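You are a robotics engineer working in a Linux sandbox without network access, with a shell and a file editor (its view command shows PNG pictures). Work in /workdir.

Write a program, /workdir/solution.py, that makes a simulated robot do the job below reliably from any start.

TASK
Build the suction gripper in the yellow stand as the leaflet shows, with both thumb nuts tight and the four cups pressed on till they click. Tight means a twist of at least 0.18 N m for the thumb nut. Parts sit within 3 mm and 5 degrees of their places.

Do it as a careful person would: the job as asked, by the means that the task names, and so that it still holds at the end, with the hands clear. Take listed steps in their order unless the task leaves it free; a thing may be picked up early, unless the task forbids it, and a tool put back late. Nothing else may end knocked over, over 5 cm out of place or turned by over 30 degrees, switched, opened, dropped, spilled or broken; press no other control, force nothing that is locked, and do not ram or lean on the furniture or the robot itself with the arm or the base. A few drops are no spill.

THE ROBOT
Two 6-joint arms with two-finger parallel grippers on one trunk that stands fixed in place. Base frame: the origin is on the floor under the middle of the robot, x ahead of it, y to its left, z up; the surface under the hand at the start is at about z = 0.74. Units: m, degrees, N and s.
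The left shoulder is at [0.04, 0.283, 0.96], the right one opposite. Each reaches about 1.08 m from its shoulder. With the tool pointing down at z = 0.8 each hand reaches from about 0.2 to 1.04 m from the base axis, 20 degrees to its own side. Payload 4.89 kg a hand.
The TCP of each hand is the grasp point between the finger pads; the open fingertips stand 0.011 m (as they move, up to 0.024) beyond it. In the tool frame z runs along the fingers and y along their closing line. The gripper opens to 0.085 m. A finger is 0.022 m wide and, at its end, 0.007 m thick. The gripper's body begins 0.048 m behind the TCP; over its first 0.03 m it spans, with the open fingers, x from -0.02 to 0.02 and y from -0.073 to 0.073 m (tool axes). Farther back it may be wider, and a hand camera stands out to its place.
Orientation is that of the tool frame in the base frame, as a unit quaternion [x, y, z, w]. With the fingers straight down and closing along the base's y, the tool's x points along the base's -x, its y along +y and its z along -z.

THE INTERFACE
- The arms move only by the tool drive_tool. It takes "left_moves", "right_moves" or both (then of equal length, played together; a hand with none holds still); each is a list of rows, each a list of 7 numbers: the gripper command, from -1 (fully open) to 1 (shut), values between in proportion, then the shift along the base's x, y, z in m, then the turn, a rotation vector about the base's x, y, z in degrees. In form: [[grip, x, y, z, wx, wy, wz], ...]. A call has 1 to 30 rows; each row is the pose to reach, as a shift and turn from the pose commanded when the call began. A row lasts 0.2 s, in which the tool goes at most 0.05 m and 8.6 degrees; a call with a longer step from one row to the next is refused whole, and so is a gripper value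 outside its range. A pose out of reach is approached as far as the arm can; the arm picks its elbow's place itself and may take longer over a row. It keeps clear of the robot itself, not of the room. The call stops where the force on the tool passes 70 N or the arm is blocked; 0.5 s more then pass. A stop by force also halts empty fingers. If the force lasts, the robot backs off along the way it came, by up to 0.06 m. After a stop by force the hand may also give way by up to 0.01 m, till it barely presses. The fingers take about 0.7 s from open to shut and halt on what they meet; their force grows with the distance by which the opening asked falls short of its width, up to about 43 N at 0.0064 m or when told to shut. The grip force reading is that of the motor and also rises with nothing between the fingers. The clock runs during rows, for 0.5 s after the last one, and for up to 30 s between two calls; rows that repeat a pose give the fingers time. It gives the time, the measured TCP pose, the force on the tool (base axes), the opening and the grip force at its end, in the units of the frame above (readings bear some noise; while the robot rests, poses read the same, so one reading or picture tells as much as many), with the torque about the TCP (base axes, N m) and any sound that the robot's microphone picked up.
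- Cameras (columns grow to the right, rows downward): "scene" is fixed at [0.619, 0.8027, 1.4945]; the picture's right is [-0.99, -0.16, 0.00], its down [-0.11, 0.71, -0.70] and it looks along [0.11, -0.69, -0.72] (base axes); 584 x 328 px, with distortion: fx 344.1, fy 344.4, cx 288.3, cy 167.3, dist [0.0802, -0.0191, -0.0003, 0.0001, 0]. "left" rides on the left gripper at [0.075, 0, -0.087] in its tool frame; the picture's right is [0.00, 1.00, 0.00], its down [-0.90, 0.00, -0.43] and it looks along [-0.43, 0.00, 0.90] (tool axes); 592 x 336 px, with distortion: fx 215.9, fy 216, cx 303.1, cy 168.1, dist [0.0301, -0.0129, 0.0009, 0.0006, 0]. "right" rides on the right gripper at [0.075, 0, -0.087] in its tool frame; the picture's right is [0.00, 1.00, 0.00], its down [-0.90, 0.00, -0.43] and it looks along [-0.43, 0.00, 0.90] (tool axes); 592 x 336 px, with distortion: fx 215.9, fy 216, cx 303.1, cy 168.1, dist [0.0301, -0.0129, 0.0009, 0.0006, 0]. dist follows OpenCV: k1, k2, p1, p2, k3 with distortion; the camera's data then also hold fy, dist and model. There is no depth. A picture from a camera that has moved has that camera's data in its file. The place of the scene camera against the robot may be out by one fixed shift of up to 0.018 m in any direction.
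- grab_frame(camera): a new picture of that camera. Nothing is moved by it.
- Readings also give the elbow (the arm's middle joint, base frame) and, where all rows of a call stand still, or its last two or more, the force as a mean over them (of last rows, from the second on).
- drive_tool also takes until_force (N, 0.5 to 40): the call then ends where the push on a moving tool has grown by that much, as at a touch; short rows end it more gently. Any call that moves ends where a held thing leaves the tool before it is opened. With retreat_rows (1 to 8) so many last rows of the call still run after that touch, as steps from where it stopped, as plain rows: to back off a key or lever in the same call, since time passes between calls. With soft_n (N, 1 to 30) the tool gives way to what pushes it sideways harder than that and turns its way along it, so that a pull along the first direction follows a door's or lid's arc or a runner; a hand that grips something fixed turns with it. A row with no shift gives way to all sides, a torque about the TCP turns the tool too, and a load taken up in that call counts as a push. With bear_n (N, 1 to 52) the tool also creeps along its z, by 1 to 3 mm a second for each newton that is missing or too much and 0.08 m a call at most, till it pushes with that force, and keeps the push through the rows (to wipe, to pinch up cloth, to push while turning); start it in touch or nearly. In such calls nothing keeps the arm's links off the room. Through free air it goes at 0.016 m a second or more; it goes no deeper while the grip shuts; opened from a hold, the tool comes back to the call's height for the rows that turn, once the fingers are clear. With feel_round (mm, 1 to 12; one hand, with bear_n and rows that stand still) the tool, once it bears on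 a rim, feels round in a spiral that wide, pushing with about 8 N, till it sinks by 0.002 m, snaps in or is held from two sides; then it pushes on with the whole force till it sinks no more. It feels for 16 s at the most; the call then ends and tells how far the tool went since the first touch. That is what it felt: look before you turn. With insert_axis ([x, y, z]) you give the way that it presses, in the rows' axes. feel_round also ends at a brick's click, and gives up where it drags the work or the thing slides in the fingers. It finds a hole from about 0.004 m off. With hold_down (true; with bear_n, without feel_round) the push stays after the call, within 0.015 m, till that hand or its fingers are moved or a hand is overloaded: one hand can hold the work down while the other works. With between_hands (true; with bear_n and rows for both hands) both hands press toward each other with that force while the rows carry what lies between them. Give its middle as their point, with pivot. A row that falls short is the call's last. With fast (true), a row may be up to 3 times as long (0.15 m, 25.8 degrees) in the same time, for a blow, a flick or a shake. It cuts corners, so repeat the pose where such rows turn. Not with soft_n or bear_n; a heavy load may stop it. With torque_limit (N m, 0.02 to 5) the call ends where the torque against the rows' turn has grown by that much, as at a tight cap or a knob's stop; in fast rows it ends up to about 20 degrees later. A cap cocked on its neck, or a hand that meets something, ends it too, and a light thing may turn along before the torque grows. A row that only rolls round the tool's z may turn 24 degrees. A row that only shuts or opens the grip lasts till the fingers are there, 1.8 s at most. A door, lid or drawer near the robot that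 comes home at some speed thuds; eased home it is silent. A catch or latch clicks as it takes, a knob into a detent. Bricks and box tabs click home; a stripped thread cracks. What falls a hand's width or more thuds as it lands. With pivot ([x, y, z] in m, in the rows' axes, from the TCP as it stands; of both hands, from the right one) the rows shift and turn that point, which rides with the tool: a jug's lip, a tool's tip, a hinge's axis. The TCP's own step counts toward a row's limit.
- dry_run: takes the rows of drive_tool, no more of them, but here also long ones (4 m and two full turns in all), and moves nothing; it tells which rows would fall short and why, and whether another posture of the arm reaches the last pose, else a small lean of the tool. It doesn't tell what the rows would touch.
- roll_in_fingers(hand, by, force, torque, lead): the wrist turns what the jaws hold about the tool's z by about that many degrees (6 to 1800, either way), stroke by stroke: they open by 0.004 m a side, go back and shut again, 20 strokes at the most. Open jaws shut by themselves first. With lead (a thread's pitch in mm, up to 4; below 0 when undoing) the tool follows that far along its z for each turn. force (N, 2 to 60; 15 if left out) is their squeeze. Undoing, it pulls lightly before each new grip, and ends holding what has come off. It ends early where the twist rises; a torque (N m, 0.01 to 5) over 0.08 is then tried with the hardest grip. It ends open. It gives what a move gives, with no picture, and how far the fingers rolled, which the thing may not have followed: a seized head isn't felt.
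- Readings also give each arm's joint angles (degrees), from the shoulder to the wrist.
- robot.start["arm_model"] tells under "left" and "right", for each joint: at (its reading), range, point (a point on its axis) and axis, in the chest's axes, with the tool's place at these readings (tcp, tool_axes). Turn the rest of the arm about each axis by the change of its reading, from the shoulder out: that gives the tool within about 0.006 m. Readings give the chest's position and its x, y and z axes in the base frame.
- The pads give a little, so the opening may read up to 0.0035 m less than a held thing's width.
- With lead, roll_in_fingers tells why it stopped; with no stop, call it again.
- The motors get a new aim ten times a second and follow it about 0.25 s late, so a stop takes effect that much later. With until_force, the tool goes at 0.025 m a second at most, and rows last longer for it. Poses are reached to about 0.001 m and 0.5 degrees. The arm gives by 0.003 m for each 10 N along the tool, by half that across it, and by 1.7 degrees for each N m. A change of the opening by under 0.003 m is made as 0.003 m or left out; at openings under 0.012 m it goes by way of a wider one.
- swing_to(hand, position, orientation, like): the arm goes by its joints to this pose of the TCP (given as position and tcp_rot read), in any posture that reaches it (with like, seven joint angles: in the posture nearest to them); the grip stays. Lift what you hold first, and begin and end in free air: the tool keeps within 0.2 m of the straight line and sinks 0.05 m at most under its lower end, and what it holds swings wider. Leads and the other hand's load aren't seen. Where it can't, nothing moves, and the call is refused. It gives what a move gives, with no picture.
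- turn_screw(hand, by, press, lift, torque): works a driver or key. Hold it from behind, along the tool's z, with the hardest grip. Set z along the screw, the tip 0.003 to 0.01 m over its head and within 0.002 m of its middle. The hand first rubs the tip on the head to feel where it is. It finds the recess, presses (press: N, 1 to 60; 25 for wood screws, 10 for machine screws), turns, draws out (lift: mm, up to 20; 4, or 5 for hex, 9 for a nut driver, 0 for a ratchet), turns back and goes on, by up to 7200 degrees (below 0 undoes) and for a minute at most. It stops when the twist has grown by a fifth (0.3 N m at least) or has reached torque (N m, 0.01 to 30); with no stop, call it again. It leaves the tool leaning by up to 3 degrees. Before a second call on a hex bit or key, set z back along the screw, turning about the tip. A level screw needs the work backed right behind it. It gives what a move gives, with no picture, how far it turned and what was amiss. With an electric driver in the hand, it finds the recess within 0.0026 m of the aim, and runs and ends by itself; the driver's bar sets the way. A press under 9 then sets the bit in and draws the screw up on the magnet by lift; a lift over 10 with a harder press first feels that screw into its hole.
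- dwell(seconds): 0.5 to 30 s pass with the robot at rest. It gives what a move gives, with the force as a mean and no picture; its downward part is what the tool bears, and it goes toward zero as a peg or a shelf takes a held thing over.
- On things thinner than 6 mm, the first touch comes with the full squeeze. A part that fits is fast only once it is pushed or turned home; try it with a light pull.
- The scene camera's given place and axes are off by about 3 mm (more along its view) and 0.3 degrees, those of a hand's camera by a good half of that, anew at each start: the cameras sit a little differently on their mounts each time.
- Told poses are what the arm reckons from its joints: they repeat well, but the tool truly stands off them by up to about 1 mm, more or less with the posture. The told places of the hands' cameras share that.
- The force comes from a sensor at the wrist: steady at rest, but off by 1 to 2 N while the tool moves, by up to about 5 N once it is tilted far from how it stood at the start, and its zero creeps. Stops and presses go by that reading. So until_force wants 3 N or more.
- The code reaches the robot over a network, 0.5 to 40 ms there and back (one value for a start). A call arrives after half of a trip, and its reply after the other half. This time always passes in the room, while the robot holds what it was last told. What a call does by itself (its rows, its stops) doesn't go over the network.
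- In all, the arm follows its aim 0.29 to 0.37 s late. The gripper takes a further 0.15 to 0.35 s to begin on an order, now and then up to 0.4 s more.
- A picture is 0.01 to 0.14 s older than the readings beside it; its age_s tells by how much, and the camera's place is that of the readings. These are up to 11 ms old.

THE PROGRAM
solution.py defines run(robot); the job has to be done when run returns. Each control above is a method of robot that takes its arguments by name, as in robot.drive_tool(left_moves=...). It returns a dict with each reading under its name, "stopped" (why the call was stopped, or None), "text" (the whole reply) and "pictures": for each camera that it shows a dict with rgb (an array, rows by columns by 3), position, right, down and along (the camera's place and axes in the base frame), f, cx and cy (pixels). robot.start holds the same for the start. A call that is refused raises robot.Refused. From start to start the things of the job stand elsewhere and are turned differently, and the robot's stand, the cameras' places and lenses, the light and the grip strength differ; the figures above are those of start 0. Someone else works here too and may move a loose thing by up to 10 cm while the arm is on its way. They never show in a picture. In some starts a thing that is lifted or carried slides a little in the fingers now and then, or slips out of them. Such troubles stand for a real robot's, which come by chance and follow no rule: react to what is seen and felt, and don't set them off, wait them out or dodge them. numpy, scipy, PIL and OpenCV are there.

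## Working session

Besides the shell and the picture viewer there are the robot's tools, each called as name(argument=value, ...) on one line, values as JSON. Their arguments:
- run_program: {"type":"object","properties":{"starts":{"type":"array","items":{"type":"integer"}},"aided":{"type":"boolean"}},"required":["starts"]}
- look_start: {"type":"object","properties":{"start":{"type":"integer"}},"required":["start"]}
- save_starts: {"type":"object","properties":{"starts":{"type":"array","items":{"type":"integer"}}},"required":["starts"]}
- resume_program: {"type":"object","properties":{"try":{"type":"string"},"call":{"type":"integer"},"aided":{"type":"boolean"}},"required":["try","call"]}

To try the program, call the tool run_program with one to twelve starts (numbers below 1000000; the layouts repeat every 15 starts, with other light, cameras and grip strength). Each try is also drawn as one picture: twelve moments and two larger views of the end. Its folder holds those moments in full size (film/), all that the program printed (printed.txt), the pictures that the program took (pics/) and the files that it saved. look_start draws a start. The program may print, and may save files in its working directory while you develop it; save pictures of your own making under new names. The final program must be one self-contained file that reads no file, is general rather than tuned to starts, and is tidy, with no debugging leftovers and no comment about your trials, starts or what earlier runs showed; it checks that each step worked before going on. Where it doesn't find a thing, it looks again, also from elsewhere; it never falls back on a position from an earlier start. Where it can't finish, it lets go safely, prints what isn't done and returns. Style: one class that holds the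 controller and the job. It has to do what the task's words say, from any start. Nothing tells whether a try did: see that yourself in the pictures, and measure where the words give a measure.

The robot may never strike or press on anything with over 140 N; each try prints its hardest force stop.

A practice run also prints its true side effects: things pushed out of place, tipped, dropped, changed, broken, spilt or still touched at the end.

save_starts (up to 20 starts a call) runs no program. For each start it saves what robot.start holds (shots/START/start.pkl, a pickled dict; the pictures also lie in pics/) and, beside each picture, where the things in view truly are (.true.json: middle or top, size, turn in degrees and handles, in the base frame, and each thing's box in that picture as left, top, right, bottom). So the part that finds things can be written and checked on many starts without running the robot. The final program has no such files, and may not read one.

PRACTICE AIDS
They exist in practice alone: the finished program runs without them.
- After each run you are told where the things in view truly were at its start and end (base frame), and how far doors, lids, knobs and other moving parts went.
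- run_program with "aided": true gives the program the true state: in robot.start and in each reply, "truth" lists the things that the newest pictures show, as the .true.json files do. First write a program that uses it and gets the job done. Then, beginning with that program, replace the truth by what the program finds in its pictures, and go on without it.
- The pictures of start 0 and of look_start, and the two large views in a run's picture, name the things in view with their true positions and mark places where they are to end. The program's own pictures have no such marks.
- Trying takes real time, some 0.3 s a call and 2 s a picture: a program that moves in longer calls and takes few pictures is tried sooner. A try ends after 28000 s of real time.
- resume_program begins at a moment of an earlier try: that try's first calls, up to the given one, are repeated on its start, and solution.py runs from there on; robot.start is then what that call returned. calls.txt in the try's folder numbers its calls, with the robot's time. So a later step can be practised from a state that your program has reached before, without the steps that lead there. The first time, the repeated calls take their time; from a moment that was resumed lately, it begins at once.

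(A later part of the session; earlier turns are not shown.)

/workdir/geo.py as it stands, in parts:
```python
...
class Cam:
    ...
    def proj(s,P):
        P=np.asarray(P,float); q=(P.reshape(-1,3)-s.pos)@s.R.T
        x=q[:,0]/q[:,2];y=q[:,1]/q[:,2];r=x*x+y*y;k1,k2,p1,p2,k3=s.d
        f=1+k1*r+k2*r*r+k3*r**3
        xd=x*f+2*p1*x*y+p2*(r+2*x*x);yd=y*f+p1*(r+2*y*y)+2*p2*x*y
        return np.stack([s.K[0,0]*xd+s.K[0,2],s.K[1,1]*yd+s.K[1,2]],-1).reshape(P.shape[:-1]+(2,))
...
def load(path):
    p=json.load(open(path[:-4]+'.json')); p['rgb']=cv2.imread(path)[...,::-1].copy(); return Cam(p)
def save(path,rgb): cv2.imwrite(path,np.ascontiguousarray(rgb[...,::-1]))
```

View /workdir/pics/c0.png

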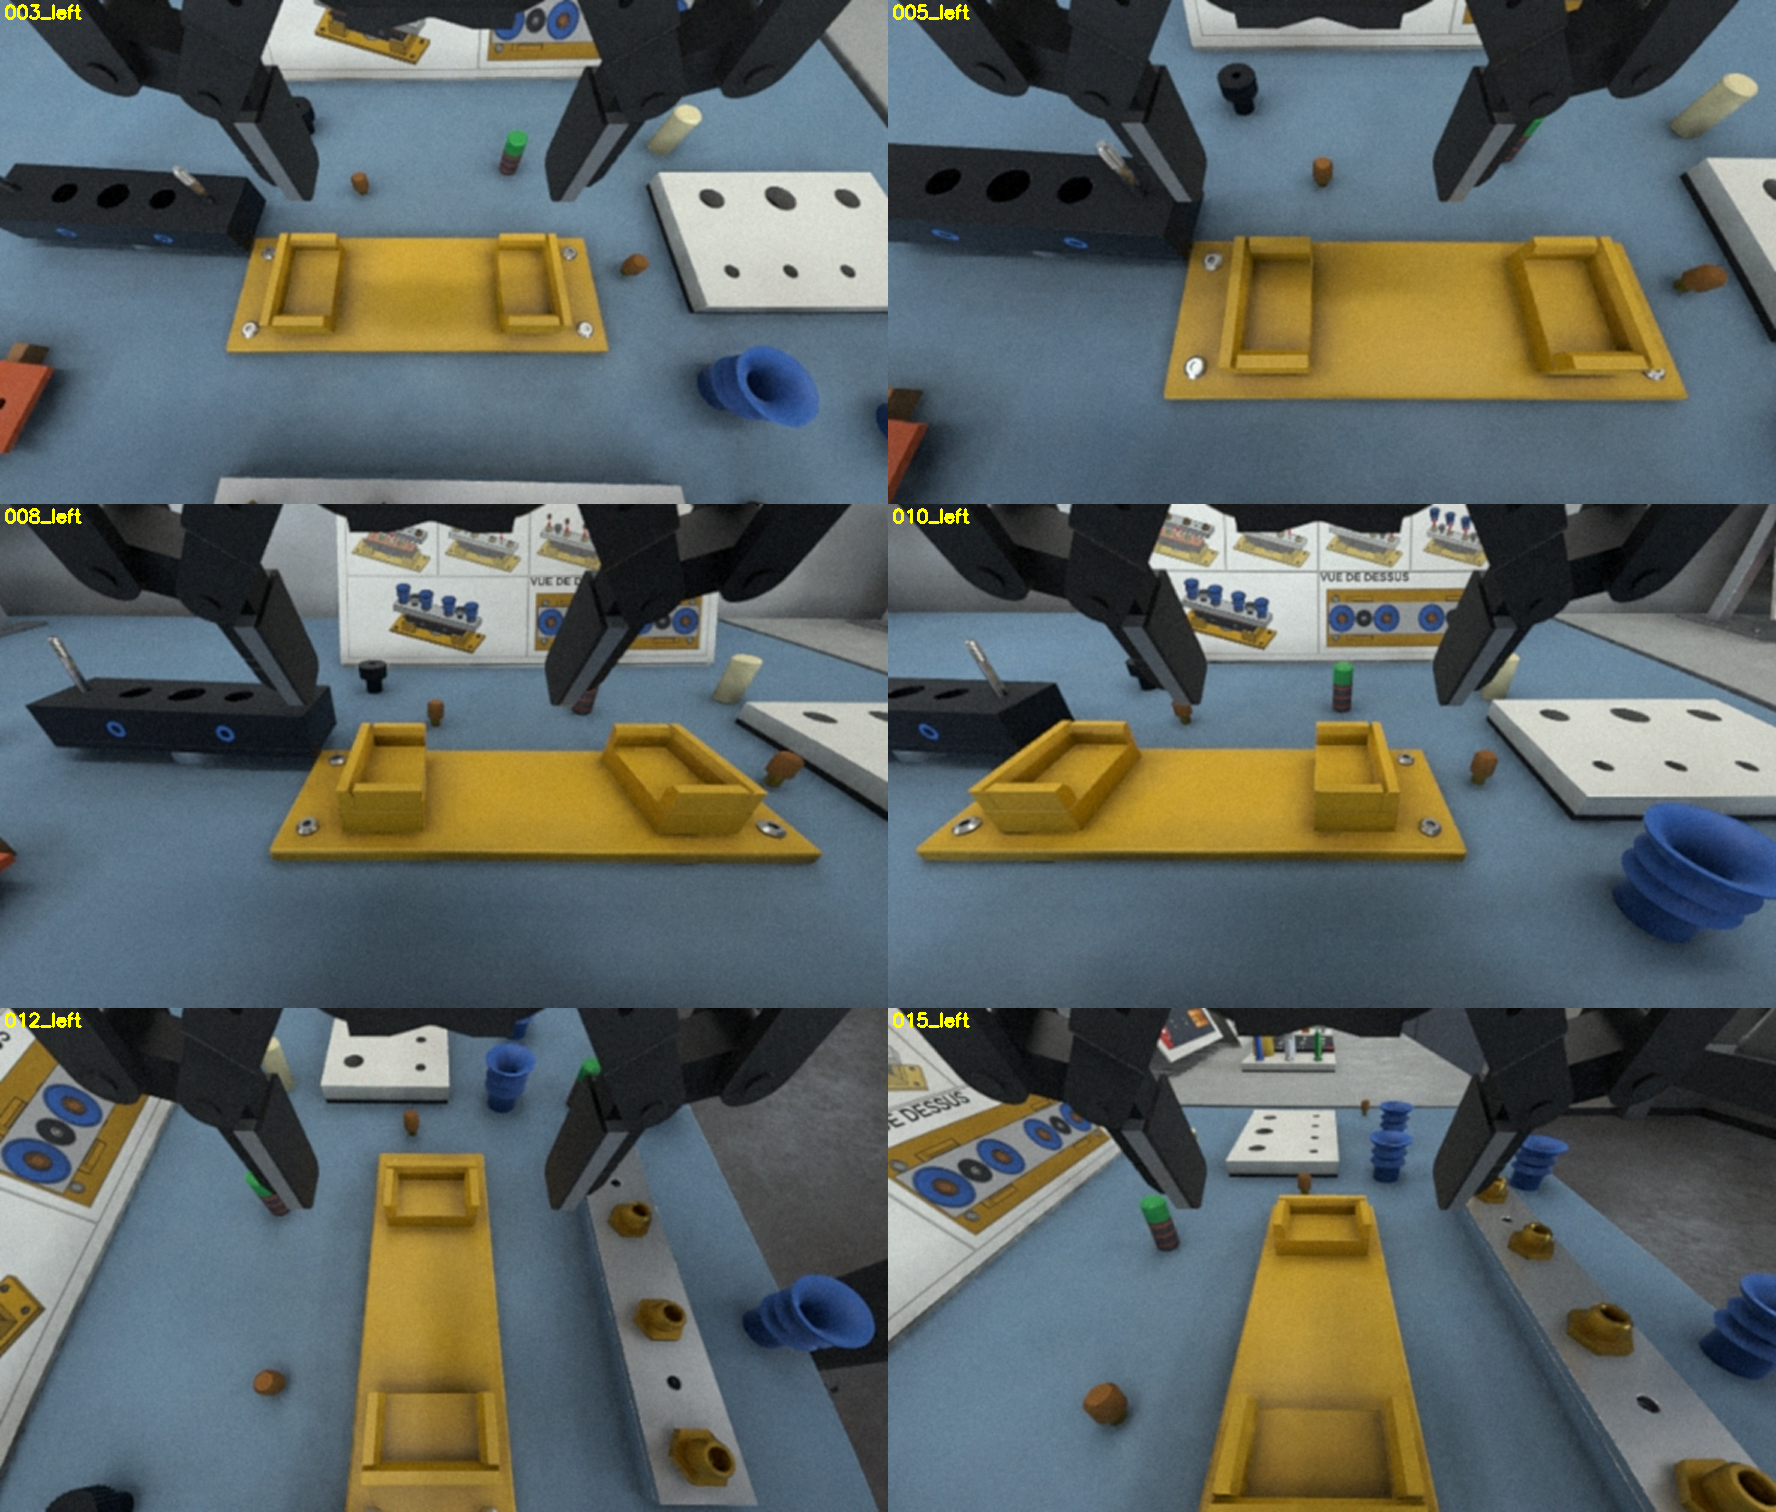

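View /workdir/pics/c1.png

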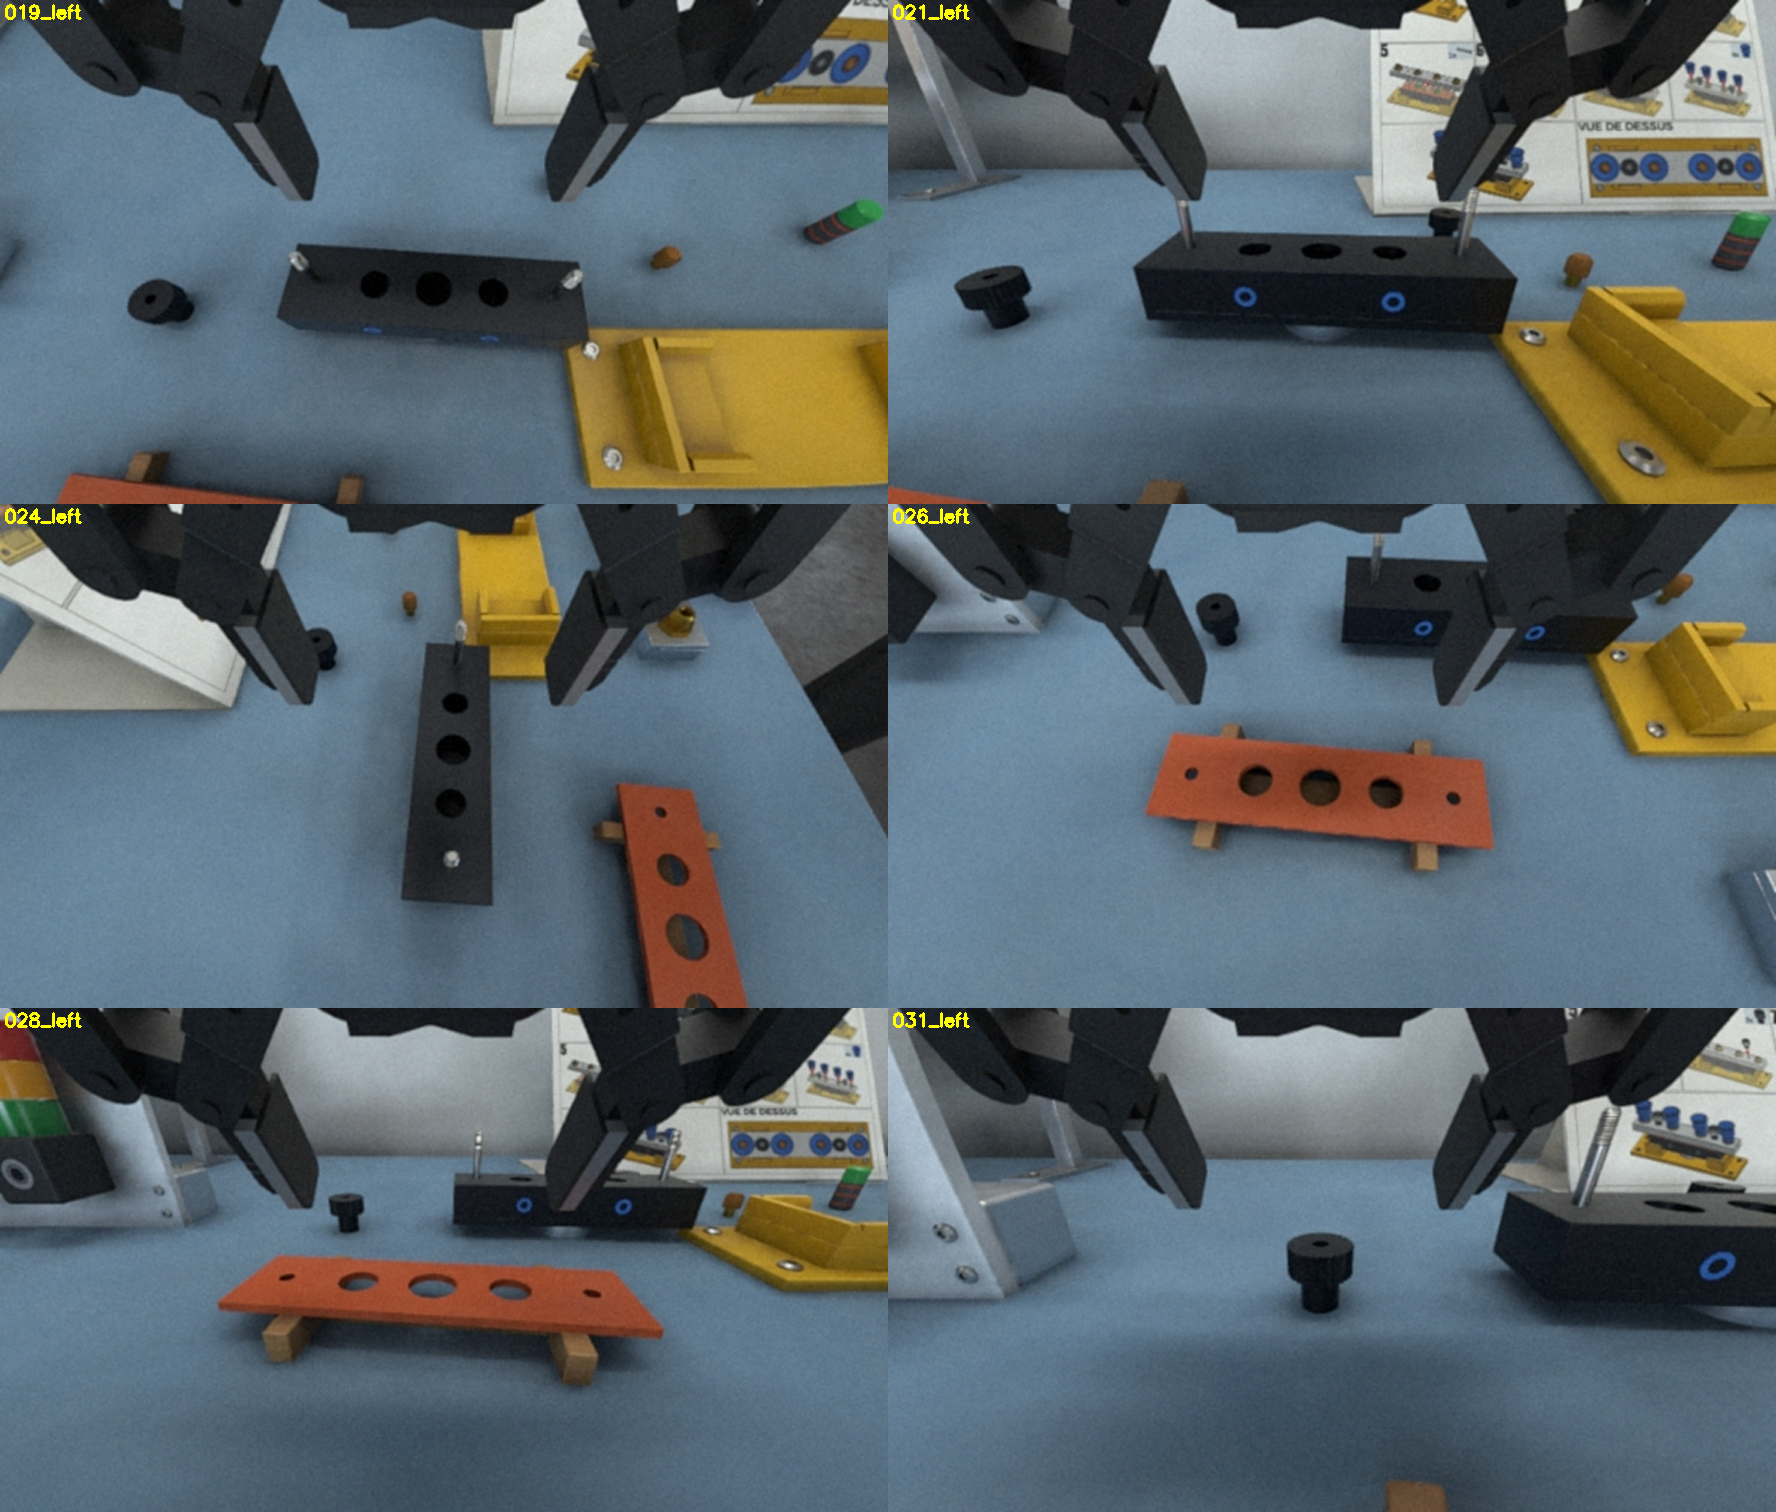

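View /workdir/pics/c2.png

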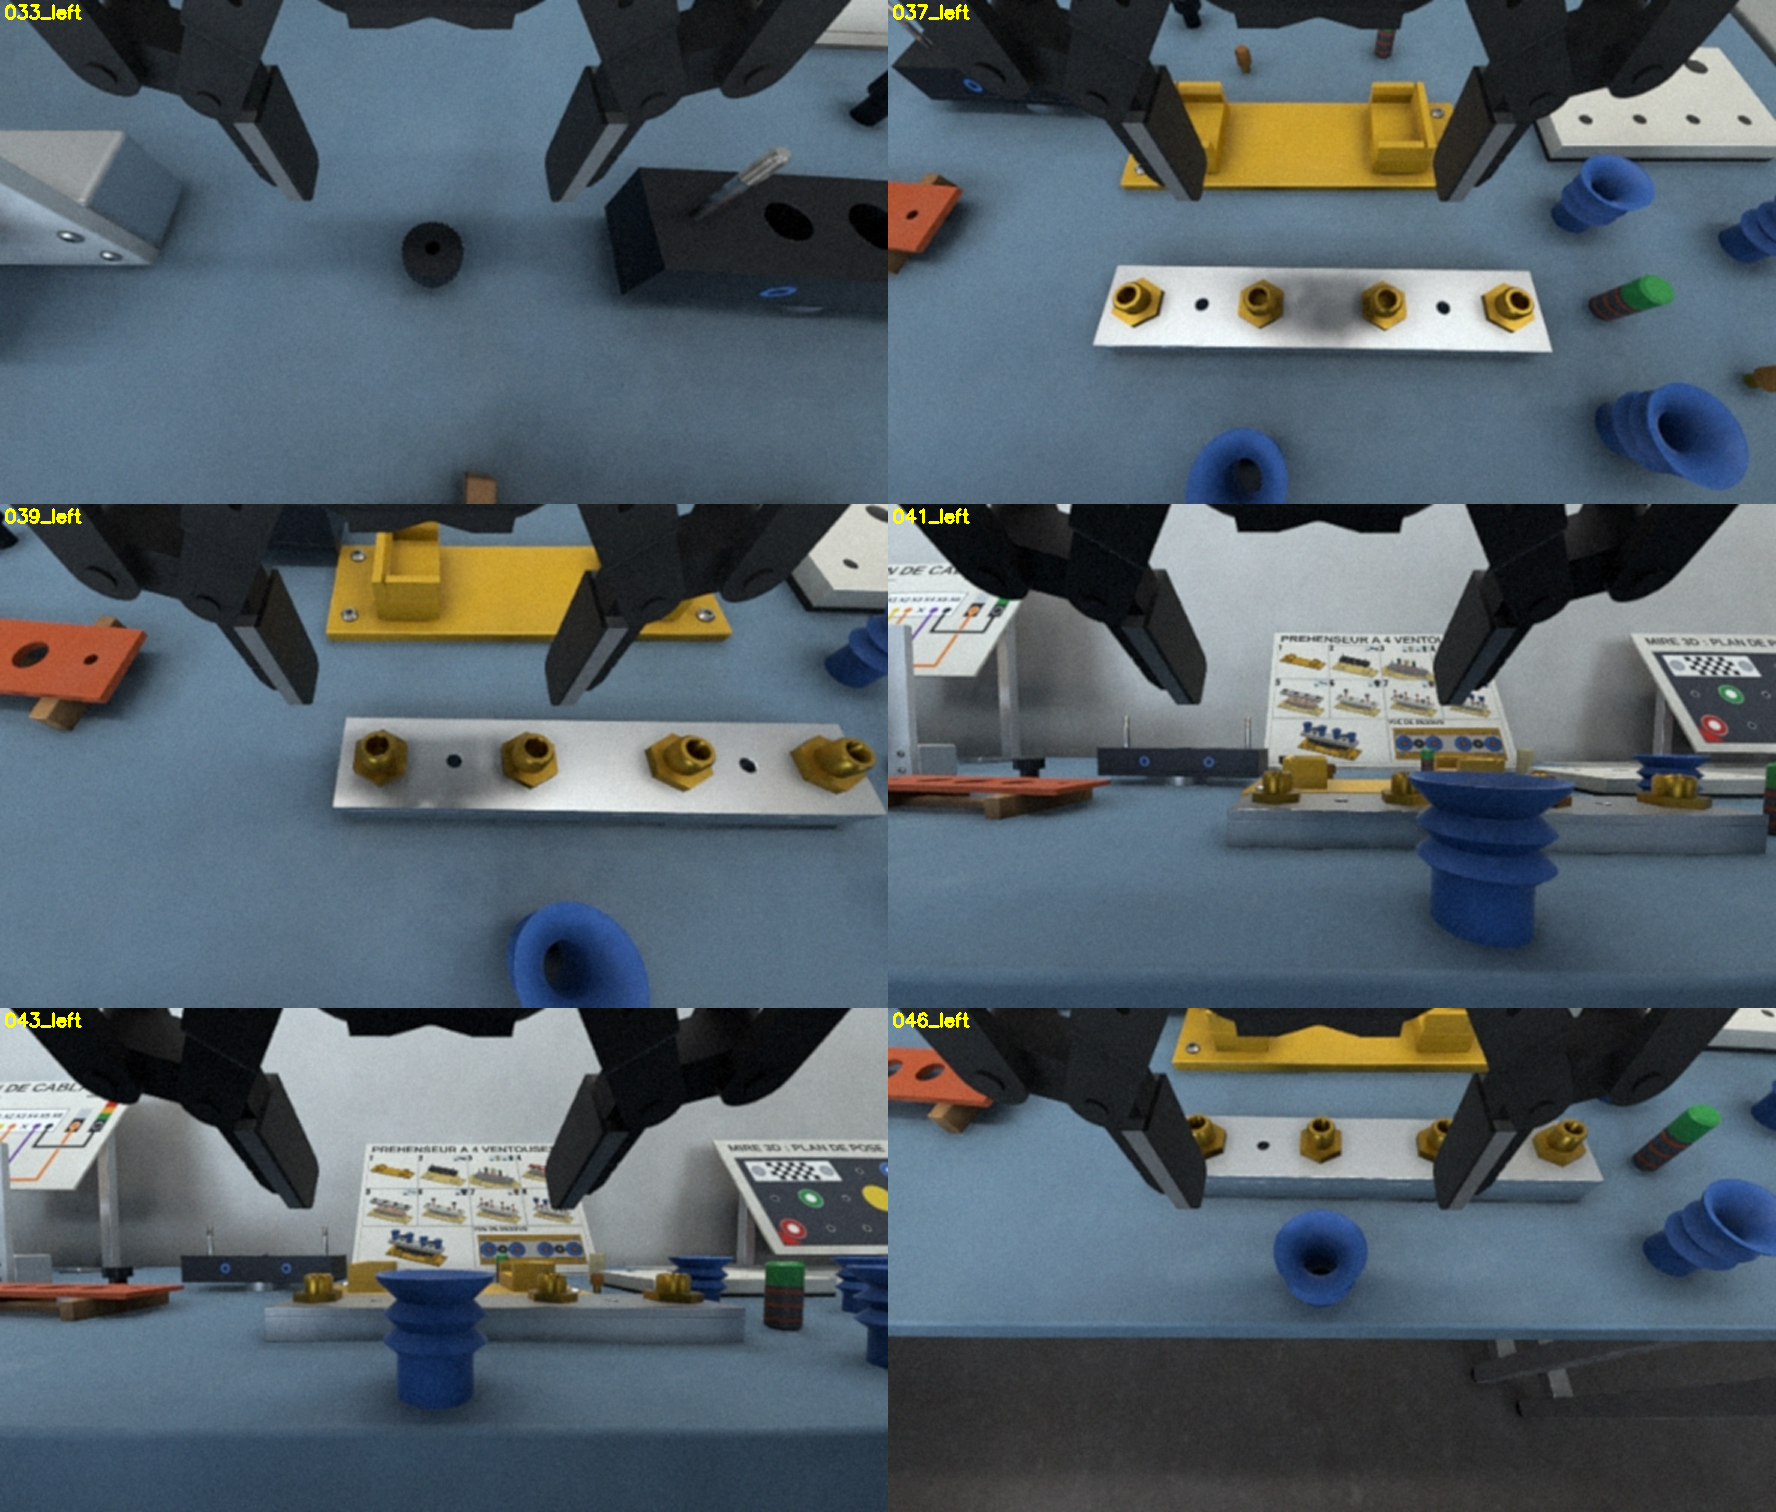

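View /workdir/pics/c3.png

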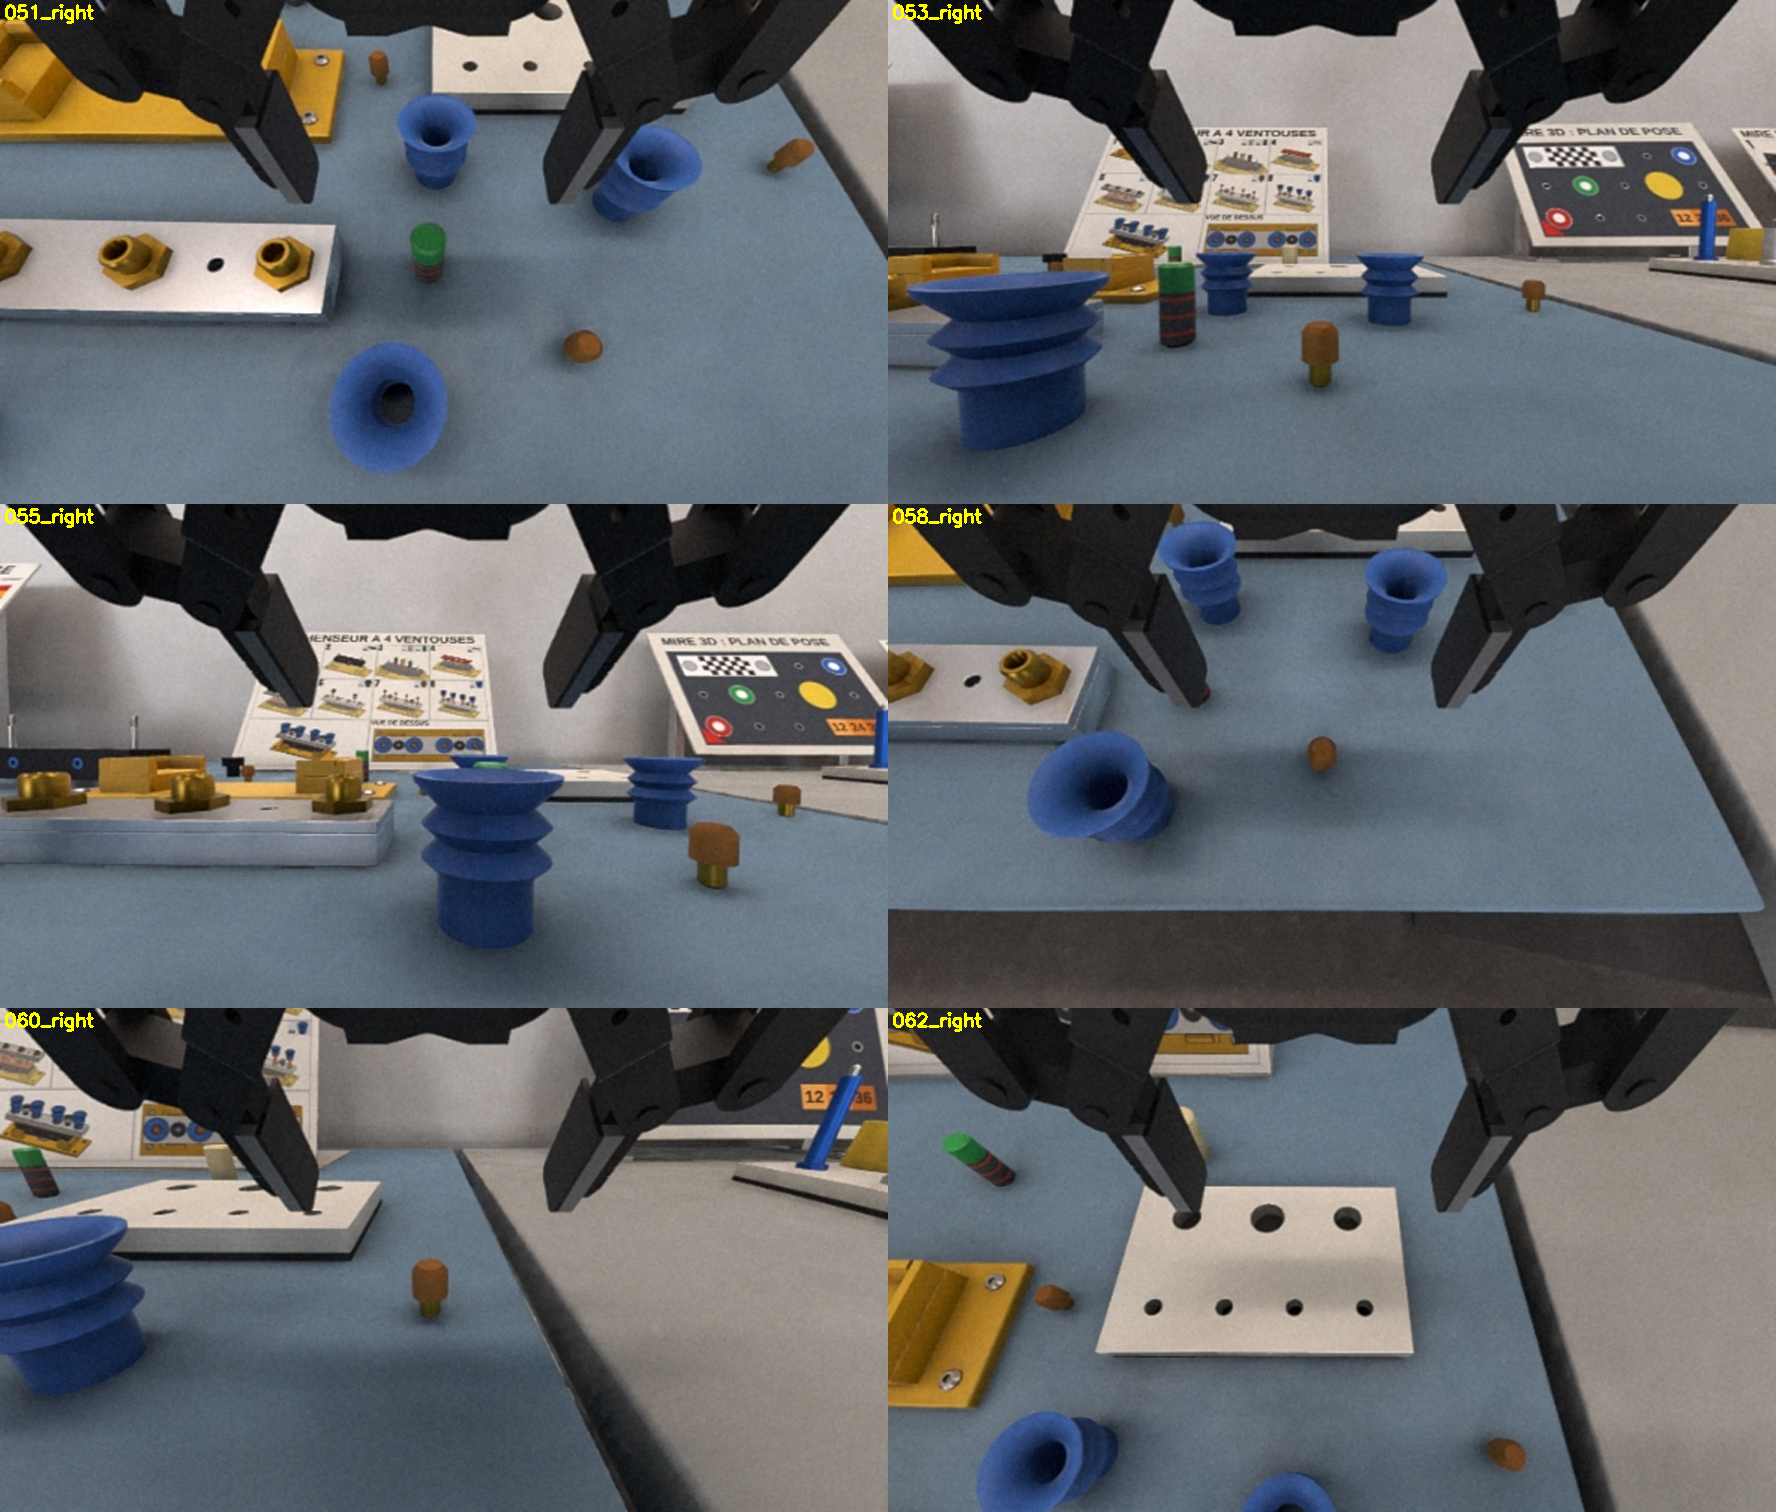

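View /workdir/pics/c4.png

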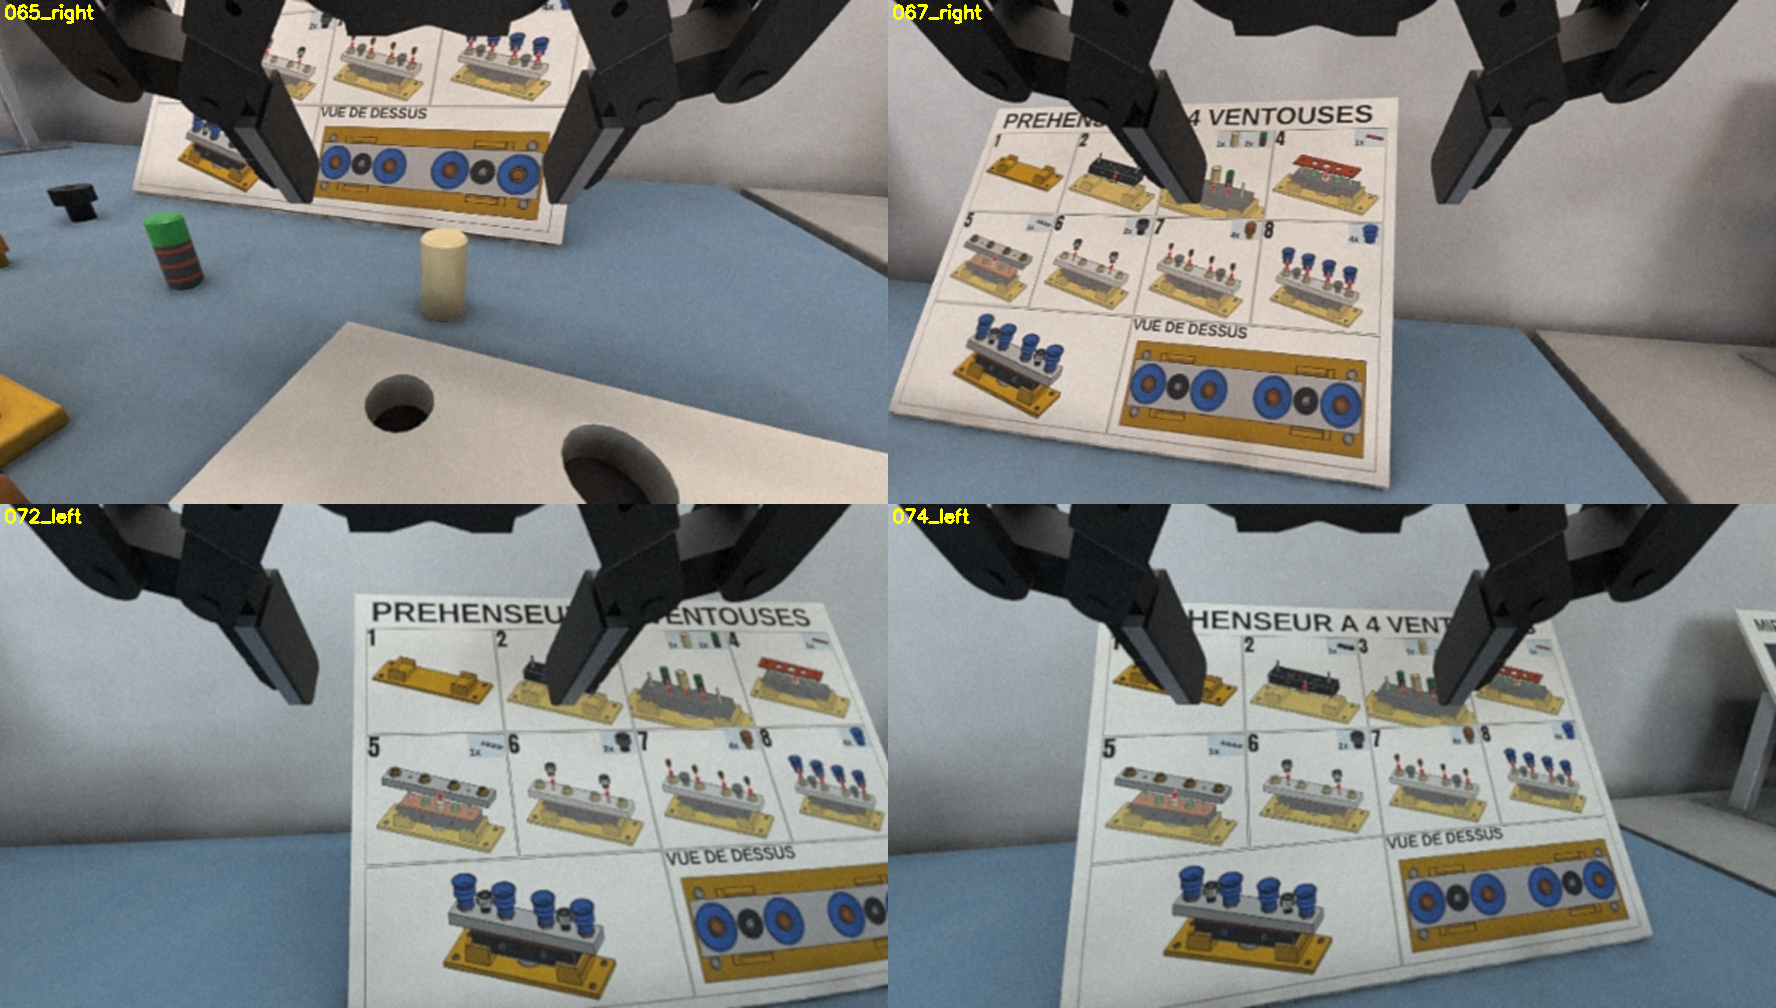

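```bash
cd /workdir; cat >> geo.py <<'E'
def plane(c,o,u,v,ur,vr,res=0.0002,grid=0.01,gain=1.0):
    o,u,v=map(np.array,(o,u,v))
    U,V=np.meshgrid(np.arange(ur[0],ur[1],res),np.arange(vr[1],vr[0],-res))
    uv=c.proj(o+U[...,None]*u+V[...,None]*v).astype(np.float32)
    im=cv2.remap(c.rgb,uv[...,0],uv[...,1],cv2.INTER_CUBIC)
    im=np.clip(255*(im/255.)**(1/gain),0,255).astype(np.uint8)
    ov=im.copy()
    for k in range(int(np.ceil(ur[0]/grid)),int(ur[1]/grid)+1):
        x=int(round((k*grid-ur[0])/res)); cv2.line(ov,(x,0),(x,9999),(255,255,255),1); cv2.putText(im,str(round(k*grid*1000)),(x+2,12),0,0.4,(255,255,0),1)
    for k in range(int(np.ceil(vr[0]/grid)),int(vr[1]/grid)+1):
        y=int(round((vr[1]-k*grid)/res)); cv2.line(ov,(0,y),(9999,y),(255,255,255),1); cv2.putText(im,str(round(k*grid*1000)),(2,y-2),0,0.4,(255,255,0),1)
    return cv2.addWeighted(im,0.75,ov,0.25,0)
def dirs(yaw):
    a=np.radians(yaw); return np.array([np.cos(a),np.sin(a),0]),np.array([-np.sin(a),np.cos(a),0])
E
python3 -c "
from geo import *
L=lambda n:load(f'runs/004_start0/pics/{n}.png')
Z=[0,0,1]
a=[]
u,v=dirs(86-180); a.append(plane(L('019_left'),[0.906,0.318,0.778],u,v,(-.13,.13),(-.03,.03),0.00015,gain=1.6))
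a.append(plane(L('021_left'),np.array([0.906,0.318,0.74])-0.023*v,u,Z,(-.13,.13),(-.005,.045),0.00015,gain=1.6))
a.append(plane(L('021_left'),np.array([0.906,0.318,0.74]),u,Z,(-.13,.13),(.03,.08),0.00015,gain=1.6))
u,v=dirs(-96); a.append(plane(L('026_left'),[0.783,0.418,0.758],u,v,(-.13,.13),(-.04,.04),0.00015))
save('pics/a.png',np.vstack(a))
a=[]
u,v=dirs(-91); a.append(plane(L('037_left'),[0.717,0.091,0.758],u,v,(-.13,.13),(-.03,.03),0.00015))
a.append(plane(L('037_left'),[0.717,0.091,0.773],u,v,(-.13,.13),(-.02,.02),0.00015))
a.append(plane(L('055_right'),np.array([0.717,0.091,0.74])-0.023*v,u,Z,(-.13,.13),(-.005,.03),0.00015))
a.append(plane(L('055_right'),np.array([0.717,0.091,0.74]),u,Z,(-.13,.13),(.01,.04),0.00015))
u,v=dirs(-90)
b=[]
for n,p in (('053_right',[0.679,-0.147,0.74]),('055_right',[0.656,-0.066,0.74]),('053_right',[0.721,-0.079,0.74]),('031_left',[0.904,0.486,0.74])):
    c=L(n); d=np.array(p)-c.pos; uu,vv=dirs(np.degrees(np.arctan2(d[1],d[0]))-90)
    b.append(plane(c,p,uu,Z,(-.0216,.0216),(-.005,.048),0.0001,grid=0.005,gain=1.4))
b=np.hstack(b); b=cv2.copyMakeBorder(b,0,0,0,a[0].shape[1]-b.shape[1],0); a.append(b)
save('pics/b.png',np.vstack(a))
"
```

```text
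(no output)
```

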